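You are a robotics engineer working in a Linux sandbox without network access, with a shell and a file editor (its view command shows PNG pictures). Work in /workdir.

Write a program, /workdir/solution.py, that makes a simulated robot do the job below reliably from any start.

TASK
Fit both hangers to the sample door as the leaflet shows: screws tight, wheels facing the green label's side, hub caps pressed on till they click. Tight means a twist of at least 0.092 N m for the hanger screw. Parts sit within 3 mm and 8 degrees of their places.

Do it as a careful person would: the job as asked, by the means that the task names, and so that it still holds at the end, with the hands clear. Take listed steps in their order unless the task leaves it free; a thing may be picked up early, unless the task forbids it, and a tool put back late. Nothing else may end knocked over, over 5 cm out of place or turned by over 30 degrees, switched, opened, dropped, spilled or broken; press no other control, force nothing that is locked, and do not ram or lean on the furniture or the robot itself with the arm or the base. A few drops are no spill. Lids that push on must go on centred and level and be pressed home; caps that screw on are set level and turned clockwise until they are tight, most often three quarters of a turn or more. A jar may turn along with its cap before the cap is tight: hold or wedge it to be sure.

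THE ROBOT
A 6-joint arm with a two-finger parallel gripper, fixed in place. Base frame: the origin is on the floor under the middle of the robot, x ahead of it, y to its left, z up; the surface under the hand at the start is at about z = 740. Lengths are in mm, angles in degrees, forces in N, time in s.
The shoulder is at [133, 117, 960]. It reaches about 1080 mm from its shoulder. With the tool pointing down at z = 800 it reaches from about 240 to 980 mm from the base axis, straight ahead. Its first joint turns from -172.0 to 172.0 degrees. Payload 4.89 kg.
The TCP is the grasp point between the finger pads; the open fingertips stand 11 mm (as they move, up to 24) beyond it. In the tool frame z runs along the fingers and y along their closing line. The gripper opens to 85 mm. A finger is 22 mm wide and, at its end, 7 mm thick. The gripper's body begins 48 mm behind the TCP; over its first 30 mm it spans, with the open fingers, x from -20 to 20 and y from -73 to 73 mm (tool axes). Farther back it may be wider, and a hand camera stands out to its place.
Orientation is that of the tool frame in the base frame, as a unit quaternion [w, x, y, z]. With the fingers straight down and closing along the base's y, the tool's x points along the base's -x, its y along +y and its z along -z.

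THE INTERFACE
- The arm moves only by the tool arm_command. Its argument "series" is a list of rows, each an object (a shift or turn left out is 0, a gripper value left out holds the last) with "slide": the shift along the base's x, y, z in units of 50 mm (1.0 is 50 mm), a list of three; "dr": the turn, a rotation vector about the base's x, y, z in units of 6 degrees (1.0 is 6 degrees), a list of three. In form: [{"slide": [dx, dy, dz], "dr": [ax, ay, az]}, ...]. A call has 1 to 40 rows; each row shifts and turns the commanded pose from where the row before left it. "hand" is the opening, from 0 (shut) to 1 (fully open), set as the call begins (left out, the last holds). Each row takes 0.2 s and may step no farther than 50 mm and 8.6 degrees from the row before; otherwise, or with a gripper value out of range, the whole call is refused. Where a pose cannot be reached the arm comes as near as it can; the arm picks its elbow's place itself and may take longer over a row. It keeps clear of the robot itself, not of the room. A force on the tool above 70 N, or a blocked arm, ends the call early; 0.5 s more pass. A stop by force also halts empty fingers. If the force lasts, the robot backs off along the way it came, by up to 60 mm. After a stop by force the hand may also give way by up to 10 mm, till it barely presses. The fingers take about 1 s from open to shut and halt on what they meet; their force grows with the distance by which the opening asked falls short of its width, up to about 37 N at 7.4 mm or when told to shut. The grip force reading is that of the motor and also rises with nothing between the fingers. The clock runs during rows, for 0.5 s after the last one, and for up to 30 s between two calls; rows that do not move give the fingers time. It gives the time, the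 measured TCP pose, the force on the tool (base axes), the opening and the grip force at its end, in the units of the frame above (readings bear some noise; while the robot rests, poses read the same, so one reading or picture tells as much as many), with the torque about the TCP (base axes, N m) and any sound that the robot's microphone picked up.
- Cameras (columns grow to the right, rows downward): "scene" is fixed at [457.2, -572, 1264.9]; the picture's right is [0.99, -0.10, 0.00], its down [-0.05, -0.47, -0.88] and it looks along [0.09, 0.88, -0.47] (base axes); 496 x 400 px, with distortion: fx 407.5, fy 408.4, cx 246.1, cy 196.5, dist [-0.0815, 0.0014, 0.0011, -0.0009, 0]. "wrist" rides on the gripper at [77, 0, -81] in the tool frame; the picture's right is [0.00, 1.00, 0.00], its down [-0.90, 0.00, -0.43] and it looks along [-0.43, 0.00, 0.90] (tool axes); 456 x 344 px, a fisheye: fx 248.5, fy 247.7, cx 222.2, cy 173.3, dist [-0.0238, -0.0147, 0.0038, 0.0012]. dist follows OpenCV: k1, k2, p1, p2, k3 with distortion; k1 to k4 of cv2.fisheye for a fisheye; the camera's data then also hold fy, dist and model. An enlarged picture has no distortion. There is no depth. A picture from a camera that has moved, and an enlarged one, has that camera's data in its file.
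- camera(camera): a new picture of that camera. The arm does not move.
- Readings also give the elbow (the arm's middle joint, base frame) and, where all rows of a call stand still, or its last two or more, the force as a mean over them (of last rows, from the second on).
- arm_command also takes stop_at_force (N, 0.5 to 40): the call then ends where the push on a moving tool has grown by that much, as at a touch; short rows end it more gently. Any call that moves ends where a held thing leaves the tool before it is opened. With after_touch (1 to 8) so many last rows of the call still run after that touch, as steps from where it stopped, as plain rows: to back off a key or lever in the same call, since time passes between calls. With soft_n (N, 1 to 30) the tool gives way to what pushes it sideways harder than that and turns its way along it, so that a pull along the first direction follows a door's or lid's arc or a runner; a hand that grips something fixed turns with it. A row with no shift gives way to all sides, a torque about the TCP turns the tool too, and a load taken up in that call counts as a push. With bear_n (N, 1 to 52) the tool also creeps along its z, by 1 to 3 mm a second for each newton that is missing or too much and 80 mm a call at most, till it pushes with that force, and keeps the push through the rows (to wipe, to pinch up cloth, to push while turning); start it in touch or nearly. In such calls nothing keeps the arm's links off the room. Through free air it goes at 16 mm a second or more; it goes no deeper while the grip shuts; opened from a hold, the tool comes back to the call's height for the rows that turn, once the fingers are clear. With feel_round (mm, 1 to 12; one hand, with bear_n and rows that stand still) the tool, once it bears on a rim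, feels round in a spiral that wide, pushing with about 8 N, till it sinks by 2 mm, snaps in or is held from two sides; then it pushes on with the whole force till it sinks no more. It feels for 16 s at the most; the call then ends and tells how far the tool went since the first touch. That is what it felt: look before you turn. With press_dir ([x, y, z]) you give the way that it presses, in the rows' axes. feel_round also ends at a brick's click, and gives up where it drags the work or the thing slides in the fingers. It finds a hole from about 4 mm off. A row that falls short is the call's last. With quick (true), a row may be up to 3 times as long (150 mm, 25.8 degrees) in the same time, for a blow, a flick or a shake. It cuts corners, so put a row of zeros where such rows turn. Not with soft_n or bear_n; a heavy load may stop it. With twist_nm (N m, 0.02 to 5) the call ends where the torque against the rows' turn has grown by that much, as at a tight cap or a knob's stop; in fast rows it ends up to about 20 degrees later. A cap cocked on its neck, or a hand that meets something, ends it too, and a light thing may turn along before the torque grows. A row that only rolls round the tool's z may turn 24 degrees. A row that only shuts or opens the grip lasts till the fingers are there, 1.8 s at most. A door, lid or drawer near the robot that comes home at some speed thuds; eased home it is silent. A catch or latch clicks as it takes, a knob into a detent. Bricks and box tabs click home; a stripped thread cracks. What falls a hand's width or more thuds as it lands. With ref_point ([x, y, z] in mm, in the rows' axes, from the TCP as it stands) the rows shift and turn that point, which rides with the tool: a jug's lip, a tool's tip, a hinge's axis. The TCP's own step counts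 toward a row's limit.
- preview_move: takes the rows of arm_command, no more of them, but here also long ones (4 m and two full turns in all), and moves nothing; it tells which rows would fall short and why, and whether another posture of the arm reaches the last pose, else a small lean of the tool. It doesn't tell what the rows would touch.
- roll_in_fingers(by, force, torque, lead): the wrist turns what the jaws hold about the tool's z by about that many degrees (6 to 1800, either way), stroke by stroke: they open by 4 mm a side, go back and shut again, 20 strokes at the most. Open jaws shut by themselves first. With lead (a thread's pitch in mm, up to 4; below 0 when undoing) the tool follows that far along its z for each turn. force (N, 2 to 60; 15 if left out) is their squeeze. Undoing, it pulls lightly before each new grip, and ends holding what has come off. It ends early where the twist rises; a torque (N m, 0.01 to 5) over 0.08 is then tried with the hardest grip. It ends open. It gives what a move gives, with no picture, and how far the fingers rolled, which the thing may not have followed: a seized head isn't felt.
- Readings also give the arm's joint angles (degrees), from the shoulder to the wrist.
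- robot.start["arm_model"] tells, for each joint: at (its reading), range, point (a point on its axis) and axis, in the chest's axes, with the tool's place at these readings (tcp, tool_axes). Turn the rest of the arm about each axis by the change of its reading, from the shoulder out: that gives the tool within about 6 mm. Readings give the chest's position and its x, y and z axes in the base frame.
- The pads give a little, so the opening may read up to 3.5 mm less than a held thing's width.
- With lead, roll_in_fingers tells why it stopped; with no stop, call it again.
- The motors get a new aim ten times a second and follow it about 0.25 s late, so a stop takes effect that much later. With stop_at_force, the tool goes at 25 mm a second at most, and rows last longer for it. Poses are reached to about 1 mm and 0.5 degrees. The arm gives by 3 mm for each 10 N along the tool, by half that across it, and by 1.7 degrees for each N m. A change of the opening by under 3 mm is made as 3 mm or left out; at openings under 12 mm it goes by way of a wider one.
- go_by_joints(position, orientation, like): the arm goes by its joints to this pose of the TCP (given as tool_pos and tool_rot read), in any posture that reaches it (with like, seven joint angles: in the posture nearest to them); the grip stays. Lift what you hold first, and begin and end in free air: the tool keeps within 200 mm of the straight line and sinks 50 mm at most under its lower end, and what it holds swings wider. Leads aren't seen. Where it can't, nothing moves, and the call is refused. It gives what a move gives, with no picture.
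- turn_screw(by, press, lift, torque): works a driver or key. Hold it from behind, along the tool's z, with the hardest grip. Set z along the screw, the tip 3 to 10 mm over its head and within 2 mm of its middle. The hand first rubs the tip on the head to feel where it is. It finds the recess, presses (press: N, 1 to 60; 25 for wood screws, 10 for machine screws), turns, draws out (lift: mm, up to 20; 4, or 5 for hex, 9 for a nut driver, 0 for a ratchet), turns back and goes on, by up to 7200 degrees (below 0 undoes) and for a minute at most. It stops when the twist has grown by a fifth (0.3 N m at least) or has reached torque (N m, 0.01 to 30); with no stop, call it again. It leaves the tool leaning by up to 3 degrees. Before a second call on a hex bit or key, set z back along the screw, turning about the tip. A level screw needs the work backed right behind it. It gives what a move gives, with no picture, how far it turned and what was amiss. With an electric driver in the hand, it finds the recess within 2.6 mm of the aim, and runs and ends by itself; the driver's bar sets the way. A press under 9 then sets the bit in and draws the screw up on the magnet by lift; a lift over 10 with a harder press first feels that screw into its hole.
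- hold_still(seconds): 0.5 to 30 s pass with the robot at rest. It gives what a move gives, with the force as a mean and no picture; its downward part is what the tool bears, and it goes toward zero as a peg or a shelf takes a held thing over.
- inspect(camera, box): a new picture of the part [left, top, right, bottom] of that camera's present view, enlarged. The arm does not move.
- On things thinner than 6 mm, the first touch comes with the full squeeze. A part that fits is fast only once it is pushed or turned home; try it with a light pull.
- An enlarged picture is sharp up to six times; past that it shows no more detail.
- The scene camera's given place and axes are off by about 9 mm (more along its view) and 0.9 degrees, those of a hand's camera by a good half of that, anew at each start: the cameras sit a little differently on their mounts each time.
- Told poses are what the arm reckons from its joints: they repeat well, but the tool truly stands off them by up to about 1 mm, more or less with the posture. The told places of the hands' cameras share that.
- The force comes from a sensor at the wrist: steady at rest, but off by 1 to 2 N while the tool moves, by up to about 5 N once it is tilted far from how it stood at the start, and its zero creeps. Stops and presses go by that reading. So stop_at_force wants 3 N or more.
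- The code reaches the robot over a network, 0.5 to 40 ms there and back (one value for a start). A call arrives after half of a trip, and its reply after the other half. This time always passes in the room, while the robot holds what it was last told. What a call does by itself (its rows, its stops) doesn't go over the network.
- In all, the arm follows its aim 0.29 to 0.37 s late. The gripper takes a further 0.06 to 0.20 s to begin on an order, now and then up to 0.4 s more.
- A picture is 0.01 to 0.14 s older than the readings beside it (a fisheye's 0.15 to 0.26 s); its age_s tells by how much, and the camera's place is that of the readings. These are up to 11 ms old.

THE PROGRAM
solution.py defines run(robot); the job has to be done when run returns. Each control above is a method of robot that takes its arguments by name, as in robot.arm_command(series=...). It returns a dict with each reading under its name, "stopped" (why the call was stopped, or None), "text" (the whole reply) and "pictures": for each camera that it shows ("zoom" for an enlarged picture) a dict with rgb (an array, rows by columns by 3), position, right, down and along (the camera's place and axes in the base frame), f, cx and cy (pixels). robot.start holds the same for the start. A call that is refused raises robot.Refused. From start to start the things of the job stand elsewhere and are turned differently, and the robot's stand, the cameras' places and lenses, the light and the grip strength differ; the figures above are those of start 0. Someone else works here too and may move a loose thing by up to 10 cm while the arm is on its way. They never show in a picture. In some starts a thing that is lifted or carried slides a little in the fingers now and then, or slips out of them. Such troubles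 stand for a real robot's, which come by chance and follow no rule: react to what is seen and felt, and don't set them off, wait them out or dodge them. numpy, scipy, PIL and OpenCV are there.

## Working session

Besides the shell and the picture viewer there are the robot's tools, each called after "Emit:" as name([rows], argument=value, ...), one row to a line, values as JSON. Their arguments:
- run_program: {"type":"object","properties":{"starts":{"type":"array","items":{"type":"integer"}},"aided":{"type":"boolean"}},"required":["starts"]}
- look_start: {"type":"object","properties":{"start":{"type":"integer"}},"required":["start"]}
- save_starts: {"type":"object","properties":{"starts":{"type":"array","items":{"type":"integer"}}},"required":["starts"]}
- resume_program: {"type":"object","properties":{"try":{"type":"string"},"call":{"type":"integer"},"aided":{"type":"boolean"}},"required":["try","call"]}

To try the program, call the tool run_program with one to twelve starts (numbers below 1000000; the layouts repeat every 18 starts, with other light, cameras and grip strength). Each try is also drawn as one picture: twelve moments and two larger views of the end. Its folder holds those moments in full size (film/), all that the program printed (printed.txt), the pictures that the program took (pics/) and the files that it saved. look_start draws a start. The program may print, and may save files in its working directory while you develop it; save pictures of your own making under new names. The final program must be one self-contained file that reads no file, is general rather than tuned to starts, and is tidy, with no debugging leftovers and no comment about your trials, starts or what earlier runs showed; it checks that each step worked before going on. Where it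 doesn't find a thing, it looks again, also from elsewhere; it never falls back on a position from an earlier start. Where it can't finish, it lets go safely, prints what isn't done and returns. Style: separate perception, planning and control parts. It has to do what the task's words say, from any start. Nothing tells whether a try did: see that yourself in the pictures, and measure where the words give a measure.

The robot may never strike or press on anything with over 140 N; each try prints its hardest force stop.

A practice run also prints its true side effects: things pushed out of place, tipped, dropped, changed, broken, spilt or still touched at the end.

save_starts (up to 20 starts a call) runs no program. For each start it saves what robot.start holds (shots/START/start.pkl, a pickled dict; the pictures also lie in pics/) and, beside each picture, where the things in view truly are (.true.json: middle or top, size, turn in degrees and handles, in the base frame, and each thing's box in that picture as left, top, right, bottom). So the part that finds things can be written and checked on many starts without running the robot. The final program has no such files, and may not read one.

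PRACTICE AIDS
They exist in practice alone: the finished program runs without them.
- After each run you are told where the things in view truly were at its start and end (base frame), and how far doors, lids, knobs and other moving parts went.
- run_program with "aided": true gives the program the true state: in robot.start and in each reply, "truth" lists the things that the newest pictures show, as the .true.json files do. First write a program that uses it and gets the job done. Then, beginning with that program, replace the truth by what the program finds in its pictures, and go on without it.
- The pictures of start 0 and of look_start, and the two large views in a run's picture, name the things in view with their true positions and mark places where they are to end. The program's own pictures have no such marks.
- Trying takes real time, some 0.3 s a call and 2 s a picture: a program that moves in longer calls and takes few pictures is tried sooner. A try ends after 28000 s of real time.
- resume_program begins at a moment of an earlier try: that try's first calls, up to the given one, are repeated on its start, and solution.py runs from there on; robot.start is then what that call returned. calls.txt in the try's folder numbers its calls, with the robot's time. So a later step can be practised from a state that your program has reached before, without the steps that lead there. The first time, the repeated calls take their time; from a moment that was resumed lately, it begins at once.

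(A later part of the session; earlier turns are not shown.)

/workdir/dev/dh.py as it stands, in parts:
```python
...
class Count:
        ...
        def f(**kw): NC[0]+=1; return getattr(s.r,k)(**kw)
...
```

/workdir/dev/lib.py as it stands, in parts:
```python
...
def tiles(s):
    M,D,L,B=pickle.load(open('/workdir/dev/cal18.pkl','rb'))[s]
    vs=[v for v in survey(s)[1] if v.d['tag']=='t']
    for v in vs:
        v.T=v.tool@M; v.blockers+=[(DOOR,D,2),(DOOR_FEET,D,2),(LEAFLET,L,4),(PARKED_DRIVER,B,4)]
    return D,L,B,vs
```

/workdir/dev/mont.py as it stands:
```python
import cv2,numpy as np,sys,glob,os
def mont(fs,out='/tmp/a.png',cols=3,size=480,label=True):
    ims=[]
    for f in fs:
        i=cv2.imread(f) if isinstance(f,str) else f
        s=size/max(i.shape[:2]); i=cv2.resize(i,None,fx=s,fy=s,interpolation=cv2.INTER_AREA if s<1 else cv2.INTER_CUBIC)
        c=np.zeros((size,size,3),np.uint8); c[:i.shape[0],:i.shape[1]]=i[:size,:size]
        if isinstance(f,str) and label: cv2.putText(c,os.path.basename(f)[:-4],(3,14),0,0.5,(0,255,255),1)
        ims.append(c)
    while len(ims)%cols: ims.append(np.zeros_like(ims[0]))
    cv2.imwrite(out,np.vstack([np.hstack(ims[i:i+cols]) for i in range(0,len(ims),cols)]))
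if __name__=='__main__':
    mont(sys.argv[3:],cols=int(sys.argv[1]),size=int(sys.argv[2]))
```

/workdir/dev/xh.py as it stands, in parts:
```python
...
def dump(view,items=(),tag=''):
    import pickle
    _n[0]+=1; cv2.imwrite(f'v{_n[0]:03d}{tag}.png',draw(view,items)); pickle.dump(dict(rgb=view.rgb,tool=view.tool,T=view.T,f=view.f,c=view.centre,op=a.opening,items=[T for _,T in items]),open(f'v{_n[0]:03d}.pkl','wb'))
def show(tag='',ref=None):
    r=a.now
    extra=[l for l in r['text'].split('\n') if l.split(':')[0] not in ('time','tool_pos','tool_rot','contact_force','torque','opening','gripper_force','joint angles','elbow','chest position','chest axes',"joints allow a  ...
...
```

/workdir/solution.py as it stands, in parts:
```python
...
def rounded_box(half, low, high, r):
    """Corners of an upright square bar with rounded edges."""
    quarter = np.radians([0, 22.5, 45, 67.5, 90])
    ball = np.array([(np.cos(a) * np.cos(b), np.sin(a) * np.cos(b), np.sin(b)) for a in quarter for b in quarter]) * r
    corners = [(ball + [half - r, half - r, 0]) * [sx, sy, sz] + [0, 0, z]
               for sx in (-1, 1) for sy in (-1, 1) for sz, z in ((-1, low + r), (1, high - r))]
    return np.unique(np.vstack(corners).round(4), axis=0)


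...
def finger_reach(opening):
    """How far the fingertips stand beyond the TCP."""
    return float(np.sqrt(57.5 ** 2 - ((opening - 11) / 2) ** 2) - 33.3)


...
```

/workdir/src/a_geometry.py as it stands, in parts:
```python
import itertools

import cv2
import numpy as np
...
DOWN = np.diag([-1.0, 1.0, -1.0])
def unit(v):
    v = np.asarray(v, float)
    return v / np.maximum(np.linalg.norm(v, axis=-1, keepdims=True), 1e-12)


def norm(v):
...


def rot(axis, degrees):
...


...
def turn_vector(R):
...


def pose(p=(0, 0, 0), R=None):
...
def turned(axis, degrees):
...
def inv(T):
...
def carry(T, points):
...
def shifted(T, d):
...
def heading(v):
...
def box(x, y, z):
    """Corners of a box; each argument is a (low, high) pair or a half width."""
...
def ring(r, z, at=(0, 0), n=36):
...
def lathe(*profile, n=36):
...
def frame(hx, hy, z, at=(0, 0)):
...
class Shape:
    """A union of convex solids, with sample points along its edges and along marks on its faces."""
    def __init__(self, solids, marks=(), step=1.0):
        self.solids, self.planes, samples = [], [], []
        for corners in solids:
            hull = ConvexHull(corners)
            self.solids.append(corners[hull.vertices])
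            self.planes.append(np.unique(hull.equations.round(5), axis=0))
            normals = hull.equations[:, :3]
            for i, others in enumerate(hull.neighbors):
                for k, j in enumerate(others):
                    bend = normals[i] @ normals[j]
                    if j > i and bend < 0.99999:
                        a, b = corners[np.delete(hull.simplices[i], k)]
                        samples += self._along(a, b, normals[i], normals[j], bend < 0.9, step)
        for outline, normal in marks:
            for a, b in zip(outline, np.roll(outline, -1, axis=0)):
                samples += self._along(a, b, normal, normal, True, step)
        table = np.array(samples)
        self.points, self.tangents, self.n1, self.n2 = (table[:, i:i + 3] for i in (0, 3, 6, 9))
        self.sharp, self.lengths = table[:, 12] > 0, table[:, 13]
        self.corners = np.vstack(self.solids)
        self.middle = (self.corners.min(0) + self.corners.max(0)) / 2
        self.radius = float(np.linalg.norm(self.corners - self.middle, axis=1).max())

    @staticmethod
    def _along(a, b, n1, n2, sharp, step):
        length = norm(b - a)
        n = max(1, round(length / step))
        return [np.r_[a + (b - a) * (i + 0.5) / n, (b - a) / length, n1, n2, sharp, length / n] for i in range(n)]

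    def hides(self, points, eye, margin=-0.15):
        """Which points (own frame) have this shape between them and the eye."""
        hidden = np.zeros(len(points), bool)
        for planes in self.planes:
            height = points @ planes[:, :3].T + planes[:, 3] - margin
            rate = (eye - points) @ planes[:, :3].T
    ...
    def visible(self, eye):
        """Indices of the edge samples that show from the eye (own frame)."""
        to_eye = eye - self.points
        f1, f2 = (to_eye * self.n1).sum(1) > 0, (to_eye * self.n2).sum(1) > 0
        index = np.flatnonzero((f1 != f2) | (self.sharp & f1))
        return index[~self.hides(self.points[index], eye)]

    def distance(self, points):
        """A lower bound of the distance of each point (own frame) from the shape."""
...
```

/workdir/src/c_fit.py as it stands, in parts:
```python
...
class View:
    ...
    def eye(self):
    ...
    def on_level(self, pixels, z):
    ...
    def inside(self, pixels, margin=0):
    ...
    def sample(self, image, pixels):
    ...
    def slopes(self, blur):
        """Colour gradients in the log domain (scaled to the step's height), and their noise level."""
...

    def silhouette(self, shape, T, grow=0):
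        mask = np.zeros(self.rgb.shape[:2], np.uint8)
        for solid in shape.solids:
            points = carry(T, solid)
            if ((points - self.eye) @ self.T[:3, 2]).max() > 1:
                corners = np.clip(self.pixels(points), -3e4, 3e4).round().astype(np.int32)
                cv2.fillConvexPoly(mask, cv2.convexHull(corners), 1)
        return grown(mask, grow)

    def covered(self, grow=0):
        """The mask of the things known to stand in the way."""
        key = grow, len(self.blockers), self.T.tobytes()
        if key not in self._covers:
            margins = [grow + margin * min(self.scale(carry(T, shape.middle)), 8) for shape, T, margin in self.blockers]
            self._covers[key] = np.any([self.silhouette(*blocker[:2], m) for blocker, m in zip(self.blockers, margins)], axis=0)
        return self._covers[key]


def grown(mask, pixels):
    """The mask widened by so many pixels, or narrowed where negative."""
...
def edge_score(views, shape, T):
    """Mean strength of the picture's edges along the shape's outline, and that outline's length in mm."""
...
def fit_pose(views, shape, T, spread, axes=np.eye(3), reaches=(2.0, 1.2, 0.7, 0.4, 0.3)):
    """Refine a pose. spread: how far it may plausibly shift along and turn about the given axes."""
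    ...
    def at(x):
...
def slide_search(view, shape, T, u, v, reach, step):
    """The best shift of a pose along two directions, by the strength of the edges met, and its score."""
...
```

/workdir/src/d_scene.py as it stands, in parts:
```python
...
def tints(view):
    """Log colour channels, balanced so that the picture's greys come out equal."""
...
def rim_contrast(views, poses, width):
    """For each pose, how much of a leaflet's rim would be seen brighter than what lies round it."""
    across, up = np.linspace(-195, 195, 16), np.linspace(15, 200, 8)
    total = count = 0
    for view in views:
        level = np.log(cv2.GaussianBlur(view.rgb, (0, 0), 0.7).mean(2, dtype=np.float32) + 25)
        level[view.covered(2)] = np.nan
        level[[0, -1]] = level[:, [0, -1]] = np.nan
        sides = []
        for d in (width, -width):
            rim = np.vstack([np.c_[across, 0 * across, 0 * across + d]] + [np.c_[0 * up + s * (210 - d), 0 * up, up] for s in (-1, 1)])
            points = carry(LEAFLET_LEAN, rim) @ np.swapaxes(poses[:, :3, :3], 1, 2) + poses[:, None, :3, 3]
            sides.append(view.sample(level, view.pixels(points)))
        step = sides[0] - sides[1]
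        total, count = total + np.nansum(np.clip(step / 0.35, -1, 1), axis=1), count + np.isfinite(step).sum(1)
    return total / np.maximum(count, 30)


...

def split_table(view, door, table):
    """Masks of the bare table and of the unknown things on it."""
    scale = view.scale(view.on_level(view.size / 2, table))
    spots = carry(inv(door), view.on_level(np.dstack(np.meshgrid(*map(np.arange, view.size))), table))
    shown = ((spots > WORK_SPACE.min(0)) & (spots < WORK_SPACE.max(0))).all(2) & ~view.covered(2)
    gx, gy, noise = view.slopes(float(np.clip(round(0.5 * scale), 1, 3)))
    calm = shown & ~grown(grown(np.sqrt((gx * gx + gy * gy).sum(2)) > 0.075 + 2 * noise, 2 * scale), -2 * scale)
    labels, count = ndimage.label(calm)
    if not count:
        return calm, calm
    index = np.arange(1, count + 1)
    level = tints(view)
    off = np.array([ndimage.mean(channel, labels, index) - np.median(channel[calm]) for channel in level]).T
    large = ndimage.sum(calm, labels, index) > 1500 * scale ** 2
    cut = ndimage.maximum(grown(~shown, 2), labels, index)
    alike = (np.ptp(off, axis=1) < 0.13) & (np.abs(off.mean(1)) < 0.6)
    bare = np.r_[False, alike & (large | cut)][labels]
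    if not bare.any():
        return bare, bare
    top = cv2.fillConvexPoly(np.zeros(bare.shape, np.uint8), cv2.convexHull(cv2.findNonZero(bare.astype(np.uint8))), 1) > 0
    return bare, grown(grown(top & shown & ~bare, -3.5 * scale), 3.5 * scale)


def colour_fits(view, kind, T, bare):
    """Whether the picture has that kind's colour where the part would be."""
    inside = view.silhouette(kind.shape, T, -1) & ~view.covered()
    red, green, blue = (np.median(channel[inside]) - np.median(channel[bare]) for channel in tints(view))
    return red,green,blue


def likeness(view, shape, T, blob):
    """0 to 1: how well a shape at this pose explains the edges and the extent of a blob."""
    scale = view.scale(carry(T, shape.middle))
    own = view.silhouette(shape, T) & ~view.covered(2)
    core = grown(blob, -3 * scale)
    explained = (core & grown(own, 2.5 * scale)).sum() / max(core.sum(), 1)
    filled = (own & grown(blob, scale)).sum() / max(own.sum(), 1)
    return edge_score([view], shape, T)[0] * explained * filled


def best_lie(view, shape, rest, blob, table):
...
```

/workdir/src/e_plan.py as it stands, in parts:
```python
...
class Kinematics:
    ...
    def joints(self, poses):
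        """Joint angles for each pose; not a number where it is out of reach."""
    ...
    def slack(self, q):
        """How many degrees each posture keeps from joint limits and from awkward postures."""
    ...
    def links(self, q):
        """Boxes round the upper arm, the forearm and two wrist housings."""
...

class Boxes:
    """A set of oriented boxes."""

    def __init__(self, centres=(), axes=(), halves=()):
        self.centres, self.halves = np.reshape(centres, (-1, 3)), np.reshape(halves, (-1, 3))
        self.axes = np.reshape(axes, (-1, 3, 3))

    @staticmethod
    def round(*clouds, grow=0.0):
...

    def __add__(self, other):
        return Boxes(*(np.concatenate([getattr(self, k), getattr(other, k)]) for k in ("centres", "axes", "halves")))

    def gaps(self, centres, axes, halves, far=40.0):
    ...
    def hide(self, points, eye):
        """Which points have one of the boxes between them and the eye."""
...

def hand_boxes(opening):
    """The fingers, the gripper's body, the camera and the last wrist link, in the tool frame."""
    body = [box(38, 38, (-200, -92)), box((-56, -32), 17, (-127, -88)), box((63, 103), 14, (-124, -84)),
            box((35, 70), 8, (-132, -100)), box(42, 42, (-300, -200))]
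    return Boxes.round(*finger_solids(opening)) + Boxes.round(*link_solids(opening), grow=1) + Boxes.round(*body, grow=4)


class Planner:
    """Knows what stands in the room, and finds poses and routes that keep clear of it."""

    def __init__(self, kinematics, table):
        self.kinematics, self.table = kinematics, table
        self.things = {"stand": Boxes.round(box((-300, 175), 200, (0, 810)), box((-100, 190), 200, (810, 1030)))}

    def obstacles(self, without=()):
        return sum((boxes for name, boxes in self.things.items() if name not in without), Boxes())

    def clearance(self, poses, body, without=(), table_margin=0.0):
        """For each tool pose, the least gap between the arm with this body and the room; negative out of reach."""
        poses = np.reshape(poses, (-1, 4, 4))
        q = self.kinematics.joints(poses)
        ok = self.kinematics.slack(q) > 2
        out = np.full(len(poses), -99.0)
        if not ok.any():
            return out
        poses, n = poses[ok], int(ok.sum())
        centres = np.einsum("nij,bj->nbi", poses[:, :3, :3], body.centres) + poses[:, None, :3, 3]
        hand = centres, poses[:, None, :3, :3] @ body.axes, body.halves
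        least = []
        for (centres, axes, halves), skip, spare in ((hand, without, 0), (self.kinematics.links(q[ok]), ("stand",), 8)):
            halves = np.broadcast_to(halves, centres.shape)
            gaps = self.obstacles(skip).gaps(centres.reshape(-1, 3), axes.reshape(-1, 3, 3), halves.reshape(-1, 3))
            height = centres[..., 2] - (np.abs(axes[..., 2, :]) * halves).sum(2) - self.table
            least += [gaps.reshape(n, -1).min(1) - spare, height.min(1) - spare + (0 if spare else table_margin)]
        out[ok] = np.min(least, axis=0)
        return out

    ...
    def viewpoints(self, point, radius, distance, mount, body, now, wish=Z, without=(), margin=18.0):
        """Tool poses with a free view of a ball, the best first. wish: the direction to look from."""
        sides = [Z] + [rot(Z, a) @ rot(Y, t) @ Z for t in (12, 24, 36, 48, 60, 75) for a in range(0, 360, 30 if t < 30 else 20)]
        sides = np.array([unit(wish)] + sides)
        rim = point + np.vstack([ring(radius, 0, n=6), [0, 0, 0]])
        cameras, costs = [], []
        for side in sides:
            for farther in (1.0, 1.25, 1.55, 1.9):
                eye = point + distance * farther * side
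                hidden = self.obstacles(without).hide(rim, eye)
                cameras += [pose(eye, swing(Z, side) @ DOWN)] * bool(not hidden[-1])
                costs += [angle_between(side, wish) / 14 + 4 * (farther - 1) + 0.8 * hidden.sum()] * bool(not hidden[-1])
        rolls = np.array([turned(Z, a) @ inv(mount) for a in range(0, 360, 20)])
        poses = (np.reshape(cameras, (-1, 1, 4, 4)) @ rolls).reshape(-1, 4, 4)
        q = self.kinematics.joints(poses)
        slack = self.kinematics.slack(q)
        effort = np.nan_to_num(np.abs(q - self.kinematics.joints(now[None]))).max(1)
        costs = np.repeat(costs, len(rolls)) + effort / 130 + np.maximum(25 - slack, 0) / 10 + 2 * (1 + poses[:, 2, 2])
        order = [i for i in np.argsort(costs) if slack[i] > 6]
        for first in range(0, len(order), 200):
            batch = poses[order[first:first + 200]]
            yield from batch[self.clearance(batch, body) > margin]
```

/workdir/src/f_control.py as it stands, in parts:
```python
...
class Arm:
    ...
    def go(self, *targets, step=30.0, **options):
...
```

```bash
cd /workdir
python - <<'EOF'
p='src/a_geometry.py'; s=open(p).read()
s=s.replace("import itertools\n","import itertools\nfrom collections import namedtuple\n")
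s=s.replace('''        for outline, normal in marks:
            for a, b in zip(outline, np.roll(outline, -1, axis=0)):
                samples += self._along(a, b, normal, normal, True, step)
        table = np.array(samples)
''','''        first_mark = len(samples)
        for outline, normal in marks:
            for a, b in zip(outline, np.roll(outline, -1, axis=0)):
                samples += self._along(a, b, normal, normal, True, step)
        table = np.array(samples)
''')
s=s.replace('''        self.corners = np.vstack(self.solids)
''','''        self.exposed = self.points.copy()
        sunk = np.maximum(-self.distance(self.points[first_mark:]), 0)
        self.exposed[first_mark:] += self.n1[first_mark:] * sunk[:, None]
        self.corners = np.vstack(self.solids)
''')
s=s.replace("return index[~self.hides(self.points[index], eye)]","return index[~self.hides(self.exposed[index], eye)]")
# Boxes moves to geometry
e=open('src/e_plan.py').read()
i,j=e.index('class Boxes'),e.index('def hand_boxes')
boxes=e[i:j]; e=e[:i]+e[j:]
boxes=boxes.replace('''    def __add__(self, other):
        return Boxes(*(np.concatenate([getattr(self, k), getattr(other, k)]) for k in ("centres", "axes", "halves")))
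''','''    @staticmethod
    def join(*sets):
        return Boxes(*(np.concatenate([getattr(boxes, k) for boxes in sets]) for k in ("centres", "axes", "halves")))
''').replace("def __init__(self, centres=(), axes=(), halves=()):","def __init__(self, centres, axes, halves):")
s+='\n\n'+boxes.rstrip()+'\n'
open(p,'w').write(s)
i,j=e.index('def hand_boxes'),e.index('class Planner')
e=e[:i]+e[j:]
e=e.replace('''    def __init__(self, kinematics, table):
        self.kinematics, self.table = kinematics, table
        self.things = {"stand": Boxes.round(box((-300, 175), 200, (0, 810)), box((-100, 190), 200, (810, 1030)))}

    def obstacles(self, without=()):
        return sum((boxes for name, boxes in self.things.items() if name not in without), Boxes())
''','''    def __init__(self, kinematics, bench):
        self.kinematics, self.bench = kinematics, bench
        self.zones = {"stand": Boxes.round(box((-300, 175), 200, (0, 810)), box((-100, 190), 200, (810, 1030)))}

    def obstacles(self, without=()):
        """The zones to keep out of and the things on the bench, but for the given zone names and things."""
        zones = [boxes for name, boxes in self.zones.items() if name not in without]
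        return Boxes.join(*zones, *(thing.boxes for thing in self.bench.things if thing not in without))
''').replace("self.table","self.bench.table").replace('"""Knows what stands in the room, and finds poses and routes that keep clear of it."""','"""Finds poses and routes that keep clear of what stands in the room."""')
e=e.replace('''(self.kinematics.links(q[ok]), ("stand",), 8)''','''(self.kinematics.links(q[ok]), ("stand",), 8)''')
e=e.replace('''        cameras, costs = [], []
''','''        cameras, costs, screens = [], [], self.obstacles(("unknown", "litter", "walls", *without))
''').replace("hidden = self.obstacles(without).hide(rim, eye)","hidden = screens.hide(rim, eye)")
open('src/e_plan.py','w').write(e)

p='src/c_fit.py'; s=open(p).read()
s=s.replace('''        key = grow, len(self.blockers), self.T.tobytes()
        if key not in self._covers:
            margins = [grow + margin * min(self.scale(carry(T, shape.middle)), 8) for shape, T, margin in self.blockers]
            self._covers[key] = np.any([self.silhouette(*blocker[:2], m) for blocker, m in zip(self.blockers, margins)], axis=0)
        return self._covers[key]
''','''        key = len(self.blockers), self.T.tobytes()
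        if key not in self._covers:
            margins = [2 + (2.5 + margin) * min(self.scale(carry(T, shape.middle)), 5) for shape, T, margin in self.blockers]
            self._covers[key] = np.any([self.silhouette(*blocker[:2], m) for blocker, m in zip(self.blockers, margins)], axis=0)
        return self._covers[key]
''').replace("def covered(self, grow=0):","def covered(self):").replace('"""The mask of the things known to stand in the way."""','"""The mask of the things known to stand in the way, with a seam round them."""')
s=s.replace('''    def silhouette(self, shape, T, grow=0):''','''    def within(self, mask, points):
        """Which of the points show inside a mask."""
        pixels = self.pixels(points)
        return self.inside(pixels) & (self.sample(mask.astype(np.float32), pixels) > 0.5)

    def silhouette(self, shape, T, grow=0):''')
open(p,'w').write(s)
EOF
cat > src/b_parts.py <<'EOF'


# =====================================================================================
# The things of the job
# =====================================================================================

TABLE = 740.0

# The door has its origin midway between the floors of its recesses, x along it and y toward the label's side.
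DOOR_HEIGHT = 101.8
RECESSES, HOLES = (115.0, -115.0), (28.0, -28.0)
LABEL = np.array([[x, 17.5, z] for x, z in ((-45, -52.8), (45, -52.8), (45, -26.8), (-45, -26.8))])
DOOR = Shape([box(180, 17.5, (-96, 3))],
             [(LABEL, Y)] + [(frame(38.5, 13.5, 3, (x, 0)), Z) for x in RECESSES]
             + [(ring(2.6, 0, (x + dx, 0), 18), Z) for x in RECESSES for dx in HOLES], step=1.5)
DOOR_FEET = Shape([box(x, y, (-DOOR_HEIGHT, z)) for x in ((110, 150), (-150, -110)) for y, z in ((55, -97.5), (22, -56))]
                  + [lathe((5, -98), (5, -94), n=8) + [x, y, 0] for x in (-130, 130) for y in (-42, 42)], step=100)

# The part of the table, round the door, that is searched; and where the arm does not go.
WORK_SPACE = box((-560, 540), (-430, 260), (-150, 700))
NO_GO = Boxes.round(box(2000, (-900, -430), 2000), box((540, 900), 2000, 2000), box((-1500, -560), (-900, -100), (-200, 200)))

# The leaflet has its origin at the middle of its foot and leans back, away from y.
LEAFLET_LEAN = pose([0, 0, 1], rot(X, 29.6))
LEAFLET = Shape([np.vstack([carry(LEAFLET_LEAN, box(210, (-1.5, 0), (0, 301))), box(210, (-195, -193), (0, 1))])], step=100)
LEAFLET_BOXES = Boxes.join(Boxes.round(box(213, (-90, 3), (0, 304))).at(LEAFLET_LEAN), Boxes.round(box(213, (-198, -110), (0, 180))))

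BRACKET = Shape([box(38, 13, (0, 3)), box(13, 7.5, (3, 27))],
                [(frame(10, 4.5, 27), Z)] + [(ring(3.15, z, (x, 0), 18), n) for x in HOLES for z, n in ((3, Z), (0, -Z))])
POST = Shape([np.vstack([lathe((9.5, 0), (9.5, 8)), box(9.5, (-43, 0), (0, 8)), box(8.5, (-44, 0), (1, 7))]),
              lathe((6.5, 8), (6.5, 12.2)), lathe((4, 12.2), (4, 22.4)), lathe((2.8, 22.4), (2.8, 28), (1.8, 30))])
WHEEL = Shape([lathe((15.1, 0), (17, 2.2), (17, 7.8), (15.1, 10))], [(ring(4.35, 10), Z), (ring(4.35, 0), -Z)])
CAP = Shape([lathe((8, 0), (8, 9.8), (6.8, 11))], [(ring(3, 0, n=20), -Z)])
SCREW = Shape([lathe((4.6, 0), (4.6, 2.9), (2.9, 4.1), n=24), lathe((2.45, 0), (2.45, -14.7), (1.6, -16), n=24)], step=0.6)


def rounded_box(half, low, high, r):
    """Corners of an upright square bar with rounded edges."""
    quarter = np.radians([0, 22.5, 45, 67.5, 90])
    ball = np.array([(np.cos(a) * np.cos(b), np.sin(a) * np.cos(b), np.sin(b)) for a in quarter for b in quarter]) * r
    corners = [(ball + [half - r, half - r, 0]) * [sx, sy, sz] + [0, 0, z]
               for sx in (-1, 1) for sy in (-1, 1) for sz, z in ((-1, low + r), (1, high - r))]
    return np.unique(np.vstack(corners).round(4), axis=0)


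# The driver has its origin at the tip, and its way bar along x.
DRIVER_LENGTH, DRIVER_WIDTH = 220.0, 41.4
DRIVER = Shape([rounded_box(DRIVER_WIDTH / 2, 114, DRIVER_LENGTH, 5.5), lathe((6, 86), (14, 95), (14, 114), n=24),
                lathe((0.6, 0), (2.4, 3.5), (2.4, 14), n=16), lathe((3, 16), (3, 86), n=16)],
               [(frame(*half, DRIVER_LENGTH), Z) for half in ((5.2, 1.2), (1.2, 5.2))], step=1.5)
DRIVER_BOXES = Boxes.round(*DRIVER.solids, box(31, 4, (98, 107)))
BLOCK_HEIGHT, IN_BLOCK = 70.0, pose([0, 0, 5.5])
TOOL_BLOCK = Shape([box(35, 52.5, (0, BLOCK_HEIGHT))], [(ring(4.8, BLOCK_HEIGHT, n=20), Z)], step=1.5)
PARKED_DRIVER = Shape([carry(IN_BLOCK, solid) for solid in DRIVER.solids] + TOOL_BLOCK.solids, step=2)

Grip = namedtuple("Grip", "centre axis width")


class Kind:
    """A kind of loose part.

    rests: how it can lie, the usual way first; twins: the turns that leave it looking the same;
    grips: where it can be pinched, the best first; lean: the tool's best lean for that;
    colour: a test of its redness, yellowness and brightness against the table's."""

    def __init__(self, name, shape, rests, twins, grips, lean, colour):
        self.name, self.shape, self.twins, self.lean, self.colour = name, shape, twins, lean, colour
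        self.rests = [pose([*-(R @ shape.middle)[:2], -(shape.corners @ R[2]).min()], R) for R in rests]
        self.grips = [Grip(np.array(centre, float), axis, width) for centre, axis, width in grips]
        self.round = len(twins) > 2


UPRIGHT, OVER, ON_END = np.eye(3), rot(X, 180), rot(Y, 90)
SPINS = [turned(Z, a) for a in range(0, 360, 15)]
BRACKETS = Kind("bracket", BRACKET, [UPRIGHT, rot(X, 102.9), OVER, rot(Y, 136.2)], SPINS[::12],
                [((0, 0, 18), X, 26), ((0, 0, 18), Y, 15), ((0, 0, 1.5), X, 76)], 0,
                lambda red, yellow, bright: red < 0.35 and (yellow > 0.2 or bright > 0.3))
SCREWS = Kind("screw", SCREW, [rot(Y, 82), OVER], SPINS, [((0, 0, 1.45), Y, 9.2)], 48,
              lambda red, yellow, bright: abs(red) < 0.15 and yellow < 0.2)
POSTS = Kind("post", POST, [UPRIGHT, ON_END, rot(Y, -90), rot(X, 153.4)], SPINS[:1], [((0, -3, 4), X, 19), ((0, -17, 4), Y, 53.5)], 45,
             lambda red, yellow, bright: abs(red) < 0.15 and yellow < 0.2)
WHEELS = Kind("wheel", WHEEL, [UPRIGHT, ON_END], SPINS + [spin @ pose([0, 0, 10], OVER) for spin in SPINS], [((0, 0, 5), Y, 34)], 38,
              lambda red, yellow, bright: red < 0.2 and yellow < 0.3 and bright > 0.05)
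CAPS = Kind("cap", CAP, [UPRIGHT, ON_END, OVER], SPINS, [((0, 0, 6), Y, 16)], 38, lambda red, yellow, bright: red > 0.35)
KINDS = [BRACKETS, SCREWS, POSTS, WHEELS, CAPS]

# Where a part goes: its pose on the door, the way and depth that it goes in, the site of what takes it,
# the side play at the mouth, and the forces with which it is tried.
Site = namedtuple("Site", "name kind place way depth host play forces")
SCREW_STANDING, SCREW_TIGHT, TIGHT_TWIST = 15.3, 3.0, 0.092


def leaflet_sites():
    """The sites in the order of the leaflet."""
    sites = []
    for side, x in zip(("left", "right"), RECESSES):
        post = pose([x, -4, 47], np.c_[-X, Z, Y])
        sites += [Site(f"{side} bracket", BRACKETS, pose([x, 0, 0]), -Z, 3.0, "door", 0.35, (3,))]
        sites += [Site(f"{side} bracket's {which} screw", SCREWS, pose([x + dx, 0, SCREW_STANDING]), -Z, 3.7, f"{side} bracket", 1.3, (3,))
                  for which, dx in zip(("left", "right"), HOLES)]
        sites += [Site(f"{side} post", POSTS, post, -Z, 24.0, f"{side} bracket", 1.2, (4, 8, 12)),
                  Site(f"{side} wheel", WHEELS, post @ pose([0, 0, 12.3]), -Y, 17.7, f"{side} post", 1.0, (4, 7, 10)),
                  Site(f"{side} cap", CAPS, post @ pose([0, 0, 22.5]), -Y, 7.5, f"{side} wheel", 1.0, (3, 5))]
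    return sorted(sites, key=lambda site: KINDS.index(site.kind))


def finger_reach(opening):
    """How far the fingertips stand beyond the TCP."""
    return float(np.sqrt(57.5 ** 2 - ((opening - 11) / 2) ** 2) - 33.3)


def finger_solids(opening):
    """Pad, pad holder and knuckle of both fingers, in the tool frame."""
    tip, y = finger_reach(opening), opening / 2
    one = [box(11, (y, y + 7.5), (tip - 37.5, tip)), box(7.5, (y + 7, y + 14), (tip - 40, tip - 6.5)),
           box(14, (y + 1, y + 24), (tip - 58, tip - 38.5))]
    return one + [corners * [1, -1, 1] for corners in one]


def link_solids(opening):
    """The gripper's palm and the links that carry the fingers."""
    width = 62 + 11 * opening / 85
    return [box(20, width, (-95, -45)), box(20, min(width, opening / 2 + 38), (-45, finger_reach(opening) - 54))]


def hand_boxes(*openings):
    """The fingers at these openings, the gripper's body, the camera and the last wrist link."""
    body = [box(38, 38, (-200, -92)), box((-56, -32), 17, (-127, -88)), box((63, 103), 14, (-124, -84)),
            box((35, 70), 8, (-132, -100)), box(42, 42, (-300, -200))]
    fingers = [solid for opening in openings for solid in finger_solids(opening)]
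    return Boxes.join(Boxes.round(*fingers), Boxes.round(*link_solids(max(openings)), grow=1), Boxes.round(*body, grow=4))


def hand_blockers(opening, tool):
    """What the hand hides from its own camera."""
    return [(Shape(finger_solids(opening), step=100), tool, 0.5), (Shape(link_solids(opening), step=100), tool, 1.0)]


class Thing:
    """A shape at a pose; with a kind where it is a part of the job."""

    def __init__(self, shape, T, kind=None, boxes=None):
        self.shape, self.T, self.kind = shape, T, kind
        self.own_boxes = boxes or Boxes.round(*shape.solids)

    @property
    def boxes(self):
        return self.own_boxes.at(self.T)

    @property
    def middle(self):
        return carry(self.T, self.shape.middle)


class Bench:
    """What is known of the table: the things that have a place, by name, and those that lie loose."""

    def __init__(self):
        self.table, self.placed, self.loose = TABLE, {}, []

    @property
    def things(self):
        return [*self.placed.values(), *self.loose]

    @property
    def door(self):
        return self.placed["door"].T

    def parts(self, kind):
        return [thing for thing in self.loose if thing.kind is kind]

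    def forget(self, *things):
        self.loose = [thing for thing in self.loose if thing not in things]
        self.placed = {name: thing for name, thing in self.placed.items() if thing not in things}

    def cells(self, step=20.0):
        """Points all over the work space, on the table and clear of what has its place there."""
        low, high = WORK_SPACE.min(0) + 25, WORK_SPACE.max(0) - 15
        x, y = (v.ravel() for v in np.meshgrid(np.arange(low[0], high[0], step), np.arange(high[1], low[1], -step)))
        cells = carry(self.door, np.c_[x, y, 0 * x + 8 - DOOR_HEIGHT])
        return cells[np.all([thing.shape.distance(carry(inv(thing.T), cells)) > 7 for thing in self.placed.values()], axis=0)]
EOF
python - <<'EOF'
p='/workdir/src/d_scene.py'; s=open(p).read()
s=s.replace("view.covered(2)","view.covered()")
s=s[:s.index('def split_table')]
s+='''def split_table(view, door, table):
    """Masks of the bare table and of the unknown things on it."""
    scale = view.scale(view.on_level(view.size / 2, table))
    spots = carry(inv(door), view.on_level(np.dstack(np.meshgrid(*map(np.arange, view.size))), table))
    shown = ((spots > WORK_SPACE.min(0)) & (spots < WORK_SPACE.max(0))).all(2) & ~view.covered()
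    gx, gy, noise = view.slopes(float(np.clip(round(0.5 * scale), 1, 3)))
    calm = shown & ~grown(grown(np.sqrt((gx * gx + gy * gy).sum(2)) > 0.075 + 2 * noise, 2 * scale), -2 * scale)
    labels, count = ndimage.label(calm)
    if not count:
        return calm, calm
    index = np.arange(1, count + 1)
    areas = ndimage.sum(calm, labels, index) / scale ** 2
    colours = np.array([ndimage.mean(channel, labels, index) for channel in tints(view)]).T
    off = colours - colours[np.argmax(areas / (1 + (np.ptp(colours, axis=1) / 0.1) ** 2))]
    alike = (np.ptp(off, axis=1) < 0.1) & (np.abs(off.mean(1)) < 0.6)
    cut = ndimage.maximum(grown(~np.pad(shown, 1), 2)[1:-1, 1:-1], labels, index)
    bare = np.r_[False, alike & ((areas > 1500) | cut)][labels]
    if not bare.any():
        return bare, bare
    top = cv2.fillConvexPoly(np.zeros(bare.shape, np.uint8), cv2.convexHull(cv2.findNonZero(bare.astype(np.uint8))), 1) > 0
    return bare, thick(top & shown & ~bare, 3.5 * scale)


def thick(mask, pixels):
    """The mask without its thin parts."""
    return grown(grown(np.pad(mask, 1), -pixels), pixels)[1:-1, 1:-1]


def pieces(mask):
    labels, count = ndimage.label(mask)
    return [labels == i for i in range(1, count + 1)]


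def footprint(view, blob, table):
    """The pose and the half sizes of the least rectangle on the table round a blob."""
    spots = view.on_level(np.argwhere(blob)[:, ::-1], table + 4)[:, :2]
    middle, size, angle = cv2.minAreaRect(spots.astype(np.float32))
    return pose([*middle, table], rot(Z, angle)), np.array(size) / 2


def lies(view, kind, rest, place, reach):
    """The likeliest poses of a part that lies in that way within reach of a place on the table."""
    size = kind.shape.radius
    turns = 1 if kind.round and abs(rest[2, 2]) > 0.99 else int(24 + 0.6 * size)
    tries = [slide_search(view, kind.shape, place @ turned(Z, 360 * i / turns) @ rest, place[:3, 0], place[:3, 1], reach, 0.7 + size / 40)
             for i in range(turns)]
    return [T for T, _ in sorted(tries, key=lambda found: -found[1])[:3]]


def likeness(view, kind, T, bare, colours):
    """0 to 1: how much the picture looks like a part at this pose with bare table round it."""
    scale = view.scale(carry(T, kind.shape.middle))
    own = view.silhouette(kind.shape, T)
    body, seam = own & ~view.covered(), grown(own, 8 * scale) & ~grown(own, 5 * scale) & ~view.covered()
    if body.sum() < 0.5 * own.sum() or not seam.any() or not kind.colour(*np.median(colours[body], axis=0)):
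        return 0.0
    return edge_score([view], kind.shape, T)[0] * (1 - bare[body].mean()) * min(1.0, bare[seam].mean() / 0.75)


def identify(view, blob, bare, table):
    """The part that a blob shows, or None."""
    red, green, blue = (channel - np.median(channel[bare]) for channel in tints(view))
    colours = np.dstack([red - green, green - blue, (red + green + blue) / 3])
    place, halves = footprint(view, blob, table)
    samples = colours[blob][::1 + int(blob.sum()) // 200]
    kinds = [kind for kind in KINDS if halves.max() > 0.6 * kind.shape.radius and np.mean([kind.colour(*c) for c in samples]) > 0.08]
    for usual in (True, False):
        found = []
        for kind in kinds:
            reach = np.clip(halves + 2 - 0.5 * kind.shape.radius, 4 + kind.shape.radius / 8, 40)
            for rest in kind.rests[:1] if usual else kind.rests[1:]:
                fits = [fit_pose([view], kind.shape, T, (3, 3, 0, 0, 0, 8), reaches=(2, 1.2, 0.7)) for T in lies(view, kind, rest, place, reach)]
                found += [(likeness(view, kind, T, bare, colours), kind, T) for T in fits]
        score, kind, T = max(found, key=lambda f: f[0] + f[1].shape.radius / 400, default=(0, None, None))
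        log('identify', place[:2, 3].round(), halves.round(), usual, {k.name: round(max(f[0] for f in found if f[1] is k), 2) for k in kinds})  #DBG
        if score > (0.42 if usual else 0.52):
            return Thing(kind.shape, T, kind)
    return None


def things_at(view, spot, radius, door, table):
    """The parts and other things that show within a radius of a spot."""
    found = []
    for _ in range(4):
        bare, things = split_table(view, door, table)
        near = view.silhouette(Shape([lathe((radius, 0), (radius, 1), n=12)], step=100), pose(spot))
        blobs = [blob for blob in pieces(things) if (blob & near).any()]
        part = next(filter(None, (identify(view, blob, bare, table) for blob in blobs if footprint(view, blob, table)[1].max() < 75)), None)
        if part is None:
            break
        found.append(part)
        view.blockers.append((part.shape, part.T, 2.0))
    for blob in blobs if part is None else ():
        place, halves = footprint(view, blob, table)
        found.append(Thing(Shape([box(*np.maximum(halves - 1, 1), (0, min(30, 2.2 * halves.min())))], step=100), place))
    return found


def find_lie(views, kind, middle, table):
    """The exact pose of a loose part, however it lies, from close views; None if it is not there."""
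    found = []
    for rest in kind.rests:
        for T in lies(views[0], kind, rest, pose([*middle[:2], table]), 5 + kind.shape.radius / 5):
            T = fit_pose(views, kind.shape, T, (3, 3, 0, 0, 0, 8))
            score, length = edge_score(views, kind.shape, T)
            found.append(((score - 0.3) * length * (1.15 if rest is kind.rests[0] else 1.0), score, T))
    log('lie', kind.name, [(round(f[0]), round(f[1], 2)) for f in (max((f for f in found if np.allclose(f[2][2, :3], r[2, :3], atol=.01)), key=lambda f: f[0]) for r in kind.rests)])  #DBG
    _, score, T = max(found, key=lambda f: f[0])
    return T if score > 0.4 else None


def find_in_hand(view, shape, G, centre):
    """Where a held shape sits in the tool frame, having perhaps slid or turned between the pads; and the score.

    A shift along the line of sight does not show."""
    tool = view.tool
    ray = unit(carry(tool @ G, shape.middle) - view.eye)
    across = unit(np.cross(tool[:3, 1], ray))
    axes = np.c_[across, np.cross(ray, across), ray]
    pivot = pose(carry(G, centre))
    turns = [tool @ pivot @ turned(Y, a) @ inv(pivot) @ G for a in range(-30, 31, 3)]
    slid = max((slide_search(view, shape, T, across, axes[:, 1], (8, 0), 0.5) for T in turns), key=lambda found: found[1])[0]
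    fits = [fit_pose([view], shape, T, (1, 0.3, 0, 0, turn, 0), axes, (1.2, 0.7, 0.4, 0.3)) for T, turn in ((tool @ G, 0), (tool @ G, 5), (slid, 5))]
    scores = [edge_score([view], shape, T)[0] for T in fits]
    best = int(np.argmax(scores - np.array([0, 0.025, 0.06])))
    log('in hand', np.array(scores), best, [(round((carry(T, centre) - carry(tool @ G, centre)) @ across, 2), round(turn_vector(inv(tool) @ T @ inv(G))[1], 1)) for T in fits])  #DBG
    return inv(tool) @ fits[best], scores[best]


def find_fitted(view, shape, home, way, depth):
    """The pose of a part at or short of its home, and the score."""
    start = slide_search(view, shape, shifted(home, -way * (depth / 2 - 0.5)), way, X, (depth / 2 + 1.5, 0), 0.25)[0]
    side = unit(np.cross(way, [0.6, 0.7, 0.2]))
    T = fit_pose([view], shape, start, (0.5, 0.5, 1.5, 2, 2, 1), np.c_[side, np.cross(way, side), way])
    return T, edge_score([view], shape, T)[0]
'''
open(p,'w').write(s)
EOF
cat > src/e_qgrasp.py <<'EOF'


# =====================================================================================
# Planning: how to hold a part
# =====================================================================================

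HOVER, STANDOFF, WITHDRAW = 50.0, 22.0, 35.0
PAD_GAP, PAD_BITE = 0.9, 10.0
LEANS = (0, 12, 24, 31, 38, 45, 52)

# G: the part's pose in the tool frame; gap: the height of the pads' lowest corner over the table.
Hold = namedtuple("Hold", "G grip opening gap cost")


def pad_places(lean, height):
    """Where on a leaning pad, from its lower edge and from its tip, a point at that height may be pinched."""
    sin, cos = np.sin(np.radians(lean)), np.cos(np.radians(lean))
    if lean == 0:
        return [(side, min(height, PAD_BITE), 0.0 if side == 11 else 0.5) for side in (11, 3.5, 18.5)]
    side = min(11, height / (2 * sin))
    return [(side, min((height - side * sin) / cos, PAD_BITE), 0.0)]


class Grasper:
    """Chooses holds that are free both where a part lies and where it is to go."""

    def __init__(self, planner):
        self.planner, self.bench = planner, planner.bench

    def awkwardness(self, poses):
        kinematics = self.planner.kinematics
        return np.maximum(20 - kinematics.slack(kinematics.joints(poses)), 0) / 12

    def tool_poses(self, kind, T):
        """Tool poses for all grips with a level closing line: pose, grip, gap and cost."""
        seen = set()
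        for (rank, grip), twin, sign in itertools.product(enumerate(kind.grips), kind.twins, (1, -1)):
            grip = Grip(carry(twin, grip.centre), sign * twin[:3, :3] @ grip.axis, grip.width)
            centre, axis = carry(T, grip.centre), T[:3, :3] @ grip.axis
            key = rank, *grip.axis.round(2)
            if abs(axis[2]) > 0.05 or key in seen:
                continue
            seen.add(key)
            height = centre[2] - self.bench.table
            for lean, camera_low in itertools.product(LEANS, (False, True)):
                R = rot(Z, heading(axis) - 90) @ rot(Y, lean) @ DOWN @ rot(Z, 180 * camera_low)
                for side, depth, extra in pad_places(lean, height - PAD_GAP) if lean or not camera_low else ():
                    on_pad = np.array([(side - 11) * (-1 if camera_low else 1), 0, finger_reach(grip.width) - depth])
                    gap = height - side * np.sin(np.radians(lean)) - depth * np.cos(np.radians(lean))
                    cost = abs(lean - kind.lean) / 12 + 2.0 * camera_low + 1.5 * rank + extra
                    yield pose(centre - R @ on_pad, R), grip, gap, cost

    def holds(self, part):
        """The holds that the hand can reach where the part lies, the best first."""
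        options, holds = list(self.tool_poses(part.kind, part.T)), []
        for width, spare in itertools.product({option[1].width for option in options}, (12, 7)):
            chosen = [option for option in options if option[1].width == width]
            poses, opening = np.array([option[0] for option in chosen]), float(np.clip(width + spare, 15, 85))
            body, without = hand_boxes(opening, width), ("litter", part)
            room = np.min([self.planner.clearance(poses + pose([0, 0, z]) - np.eye(4), body, without, 6) for z in (0, HOVER / 2, HOVER)], axis=0)
            costs = np.maximum(5 - room, 0) / 2 + self.awkwardness(poses) + 1.2 * (spare < 10)
            holds += [Hold(inv(W) @ part.T, grip, opening, gap, cost + more)
                      for (W, grip, gap, cost), more, free in zip(chosen, costs, room) if free > 1]
        return sorted(holds, key=lambda hold: hold.cost)

    def goals(self, site, hold):
        """The poses for a held part at its site that leave the hand free, with their costs, the best first."""
        homes = self.bench.door @ site.place @ np.array(site.kind.twins)
        poses, way = homes @ inv(hold.G), self.bench.door[:3, :3] @ site.way
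        fine = np.flatnonzero(poses[:, 2, 2] < 0.2)
        homes, poses = homes[fine], poses[fine]
        outside, withdrawn = poses.copy(), poses @ pose([0, 0, -WITHDRAW])
        outside[:, :3, 3] -= way * (site.depth + STANDOFF)
        body = hand_boxes(hold.opening, hold.grip.width)
        room = np.min([self.planner.clearance(each, body) for each in (poses, outside, withdrawn)], axis=0)
        costs = np.maximum(4 - room, 0) / 3 + self.awkwardness(poses) + 2 * (1 + poses[:, 2, 2])
        return [(homes[i], costs[i]) for i in np.argsort(costs) if room[i] > 0.6]

    def direct_holds(self, part, site):
        """The holds with which a part can go straight to its site, the best first."""
        known, rated = {}, []
        for hold in self.holds(part):
            G = hold.G
            key = hold.opening, *(np.r_[G[:3, 2], G[:3, 3]] if part.kind.round else G.ravel()).round(1)
            if key not in known:
                known[key] = self.goals(site, hold)[:1]
            rated += [hold._replace(cost=hold.cost + cost) for _, cost in known[key]]
        return sorted(rated, key=lambda hold: hold.cost)

    def set_downs(self, kind, hold, rest, spots):
        """Poses for a held part, lying that way on free spots, and how far it has to drop there; the best first."""
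        body = hand_boxes(hold.opening, hold.grip.width)
        pads = np.vstack(finger_solids(hold.grip.width))
        options = []
        for twin in kind.twins:
            W = rest @ twin @ inv(hold.G)
            drop = max(0.0, 0.5 - carry(W, pads)[:, 2].min())
            if W[2, 2] < -0.5 and abs(W[2, 1]) < 0.05 and drop < 10:
                options.append((rest @ twin, drop))
        for lying, drop in options[:1]:
            places = np.array([pose([*spot[:2], self.bench.table], rot(Z, yaw)) @ lying for spot in spots for yaw in range(0, 360, 30)])
            poses = pose([0, 0, drop]) @ places @ inv(hold.G)
            room = np.min([self.planner.clearance(pose([0, 0, z]) @ poses, body, ("litter",), 12) for z in (0, HOVER)], axis=0)
            costs = self.awkwardness(poses) + np.repeat(np.arange(len(spots)), 12) / 10
            yield from ((places[i], drop) for i in np.argsort(costs) if room[i] > 7)

    def free_spots(self, near, without=()):
        """Spots on the table in front of the door with much room round them, the nearest first."""
        cells = self.bench.cells()
        local = carry(inv(self.bench.door), cells)
        cells = cells[(np.abs(local[:, 0]) < 430) & (local[:, 1] > 0) & (local[:, 1] < WORK_SPACE[:, 1].max() - 70)]
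        things = [thing for thing in self.bench.things if thing not in without]
        room = np.min([thing.shape.distance(carry(inv(thing.T), cells)) for thing in things], axis=0)
        spots = []
        for cell in cells[np.argsort(np.linalg.norm(cells - near, axis=1) / 20 - np.minimum(room, 90))]:
            spots += [cell] * (len(spots) < 8 and all(norm(cell - spot) > 50 for spot in spots))
        return spots

    def staging(self, part, site):
        """A hold and a place for laying a part anew, so that it gets nearer to a hold for its site."""
        kind, spots = part.kind, self.free_spots(part.middle, (part,))
        present = int(np.argmax([max(rest[2, :3] @ (part.T @ twin)[2, :3] for twin in kind.twins) for rest in kind.rests]))
        holds = self.holds(part)
        for rank, rest in enumerate(kind.rests[:present + 1]):
            for hold in holds[:60]:
                for T, drop in itertools.islice(self.set_downs(kind, hold, rest, spots), 0, 60, 5):
                    if rank or site is None or any(h.cost < 5 for h in self.direct_holds(Thing(kind.shape, T, kind), site)):
                        return hold, T, drop
        return None
EOF
```

```text
(no output)
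```

```bash
cd /workdir/dev; sed -i 's/v.blockers+=\[(DOOR,D,2),(DOOR_FEET,D,2),(LEAFLET,L,4),(PARKED_DRIVER,B,4)\]/v.blockers+=[(DOOR,D,0),(DOOR_FEET,D,0),(LEAFLET,L,0),(PARKED_DRIVER,B,1)]/' lib.py; cat > l8.py <<'EOF'
from lib import *
import time
out={}
for s in map(int,sys.argv[1:]):
    D,L,B,vs=tiles(s); t=time.time(); loose=[]
    for i,v in enumerate(vs):
        bare,th=split_table(v,D,TABLE)
        for b in pieces(th):
            if grown(b,4)[[0,-1]].any() or grown(b,4)[:,[0,-1]].any(): continue
            P,h=footprint(v,b,TABLE)
            if any(norm(x.middle[:2]-P[:2,3])<12 for x in loose if x.kind): continue
            x=identify(v,b,bare,TABLE) if h.max()<75 else None
            if x: loose=[o for o in loose if o.kind or norm(o.middle[:2]-x.middle[:2])>30]+[x]
            elif not any(norm(x.middle[:2]-P[:2,3])<30 for x in loose): loose.append(Thing(Shape([box(*np.maximum(h - 1, 1), (0, min(30, 2.2 * h.min())))], step=100),P))
    print(s,[sum(x.kind is k for x in loose) for k in KINDS],[(*carry(inv(D),x.middle)[:2].astype(int).tolist(),*np.ptp(x.shape.corners,axis=0)[:2].astype(int).tolist()) for x in loose if not x.kind],round(time.time()-t),flush=True)
    pickle.dump([(x.kind and x.kind.name,x.T,x.shape.corners) for x in loose],open(f'/workdir/dev/loose{s}.pkl','wb'))
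EOF
(python l8.py 0 1 2 3 4 5 6 7 8 > /tmp/o1 2>&1 &  python l8.py 9 10 11 12 13 14 15 16 17 > /tmp/o2 2>&1; wait; cat /tmp/o1 /tmp/o2)
```

```text
0 [2, 4, 3, 2, 2] [(-468, 49, 46, 46), (-319, 43, 14, 6)] 18
1 [3, 5, 2, 2, 2] [(-467, 49, 45, 49), (-269, 65, 52, 115)] 30
2 [2, 4, 3, 2, 2] [(-405, 252, 78, 10), (-468, 48, 47, 47), (-93, 251, 55, 9), (-220, 251, 8, 25), (-270, 63, 114, 55), (85, 250, 108, 9)] 33
3 [2, 4, 3, 2, 2] [(-265, 64, 116, 54), (-469, 49, 44, 44), (411, 250, 9, 99), (-313, 54, 53, 25)] 33
4 [2, 4, 3, 2, 2] [(-468, 48, 45, 46), (-269, 65, 54, 114)] 26
5 [2, 4, 3, 2, 2] [(-267, 64, 115, 54), (-469, 49, 45, 45), (-85, 80, 4, 10), (421, 251, 93, 9), (-314, 56, 25, 50)] 34
6 [2, 4, 3, 3, 2] [(-464, 50, 45, 52), (-317, 46, 24, 12)] 19
7 [2, 4, 3, 2, 2] [(-468, 49, 46, 47), (106, 119, 36, 19)] 21
8 [2, 4, 3, 2, 2] [(-468, 49, 46, 46)] 18
9 [1, 5, 3, 2, 2] [(-266, 64, 117, 54), (-469, 48, 46, 46), (-320, 51, 6, 8)] 25
10 [2, 4, 3, 2, 2] [(-383, 252, 10, 134), (-469, 49, 44, 45), (-163, 253, 10, 128), (-269, 63, 114, 53), (-317, 47, 22, 10)] 36
11 [2, 4, 3, 2, 2] [(-468, 49, 45, 48), (-269, 64, 115, 55), (415, 252, 9, 104), (-315, 51, 45, 22)] 34
12 [2, 4, 3, 2, 2] [(-469, 49, 46, 46), (-269, 64, 115, 55), (398, 251, 8, 118)] 30
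13 [2, 4, 3, 2, 2] [(-469, 50, 47, 44), (-265, 63, 106, 55), (399, 250, 132, 9)] 31
14 [2, 4, 3, 2, 2] [(-469, 49, 45, 46), (-269, 65, 115, 54)] 27
15 [2, 4, 3, 2, 2] [(-468, 48, 44, 47)] 18
16 [2, 4, 3, 2, 2] [(-467, 49, 45, 50), (-268, 65, 55, 115)] 30
17 [2, 5, 3, 2, 2] [(-404, 252, 199, 11), (-468, 49, 47, 47), (423, 251, 9, 89), (-231, 44, 16, 41)] 22
```

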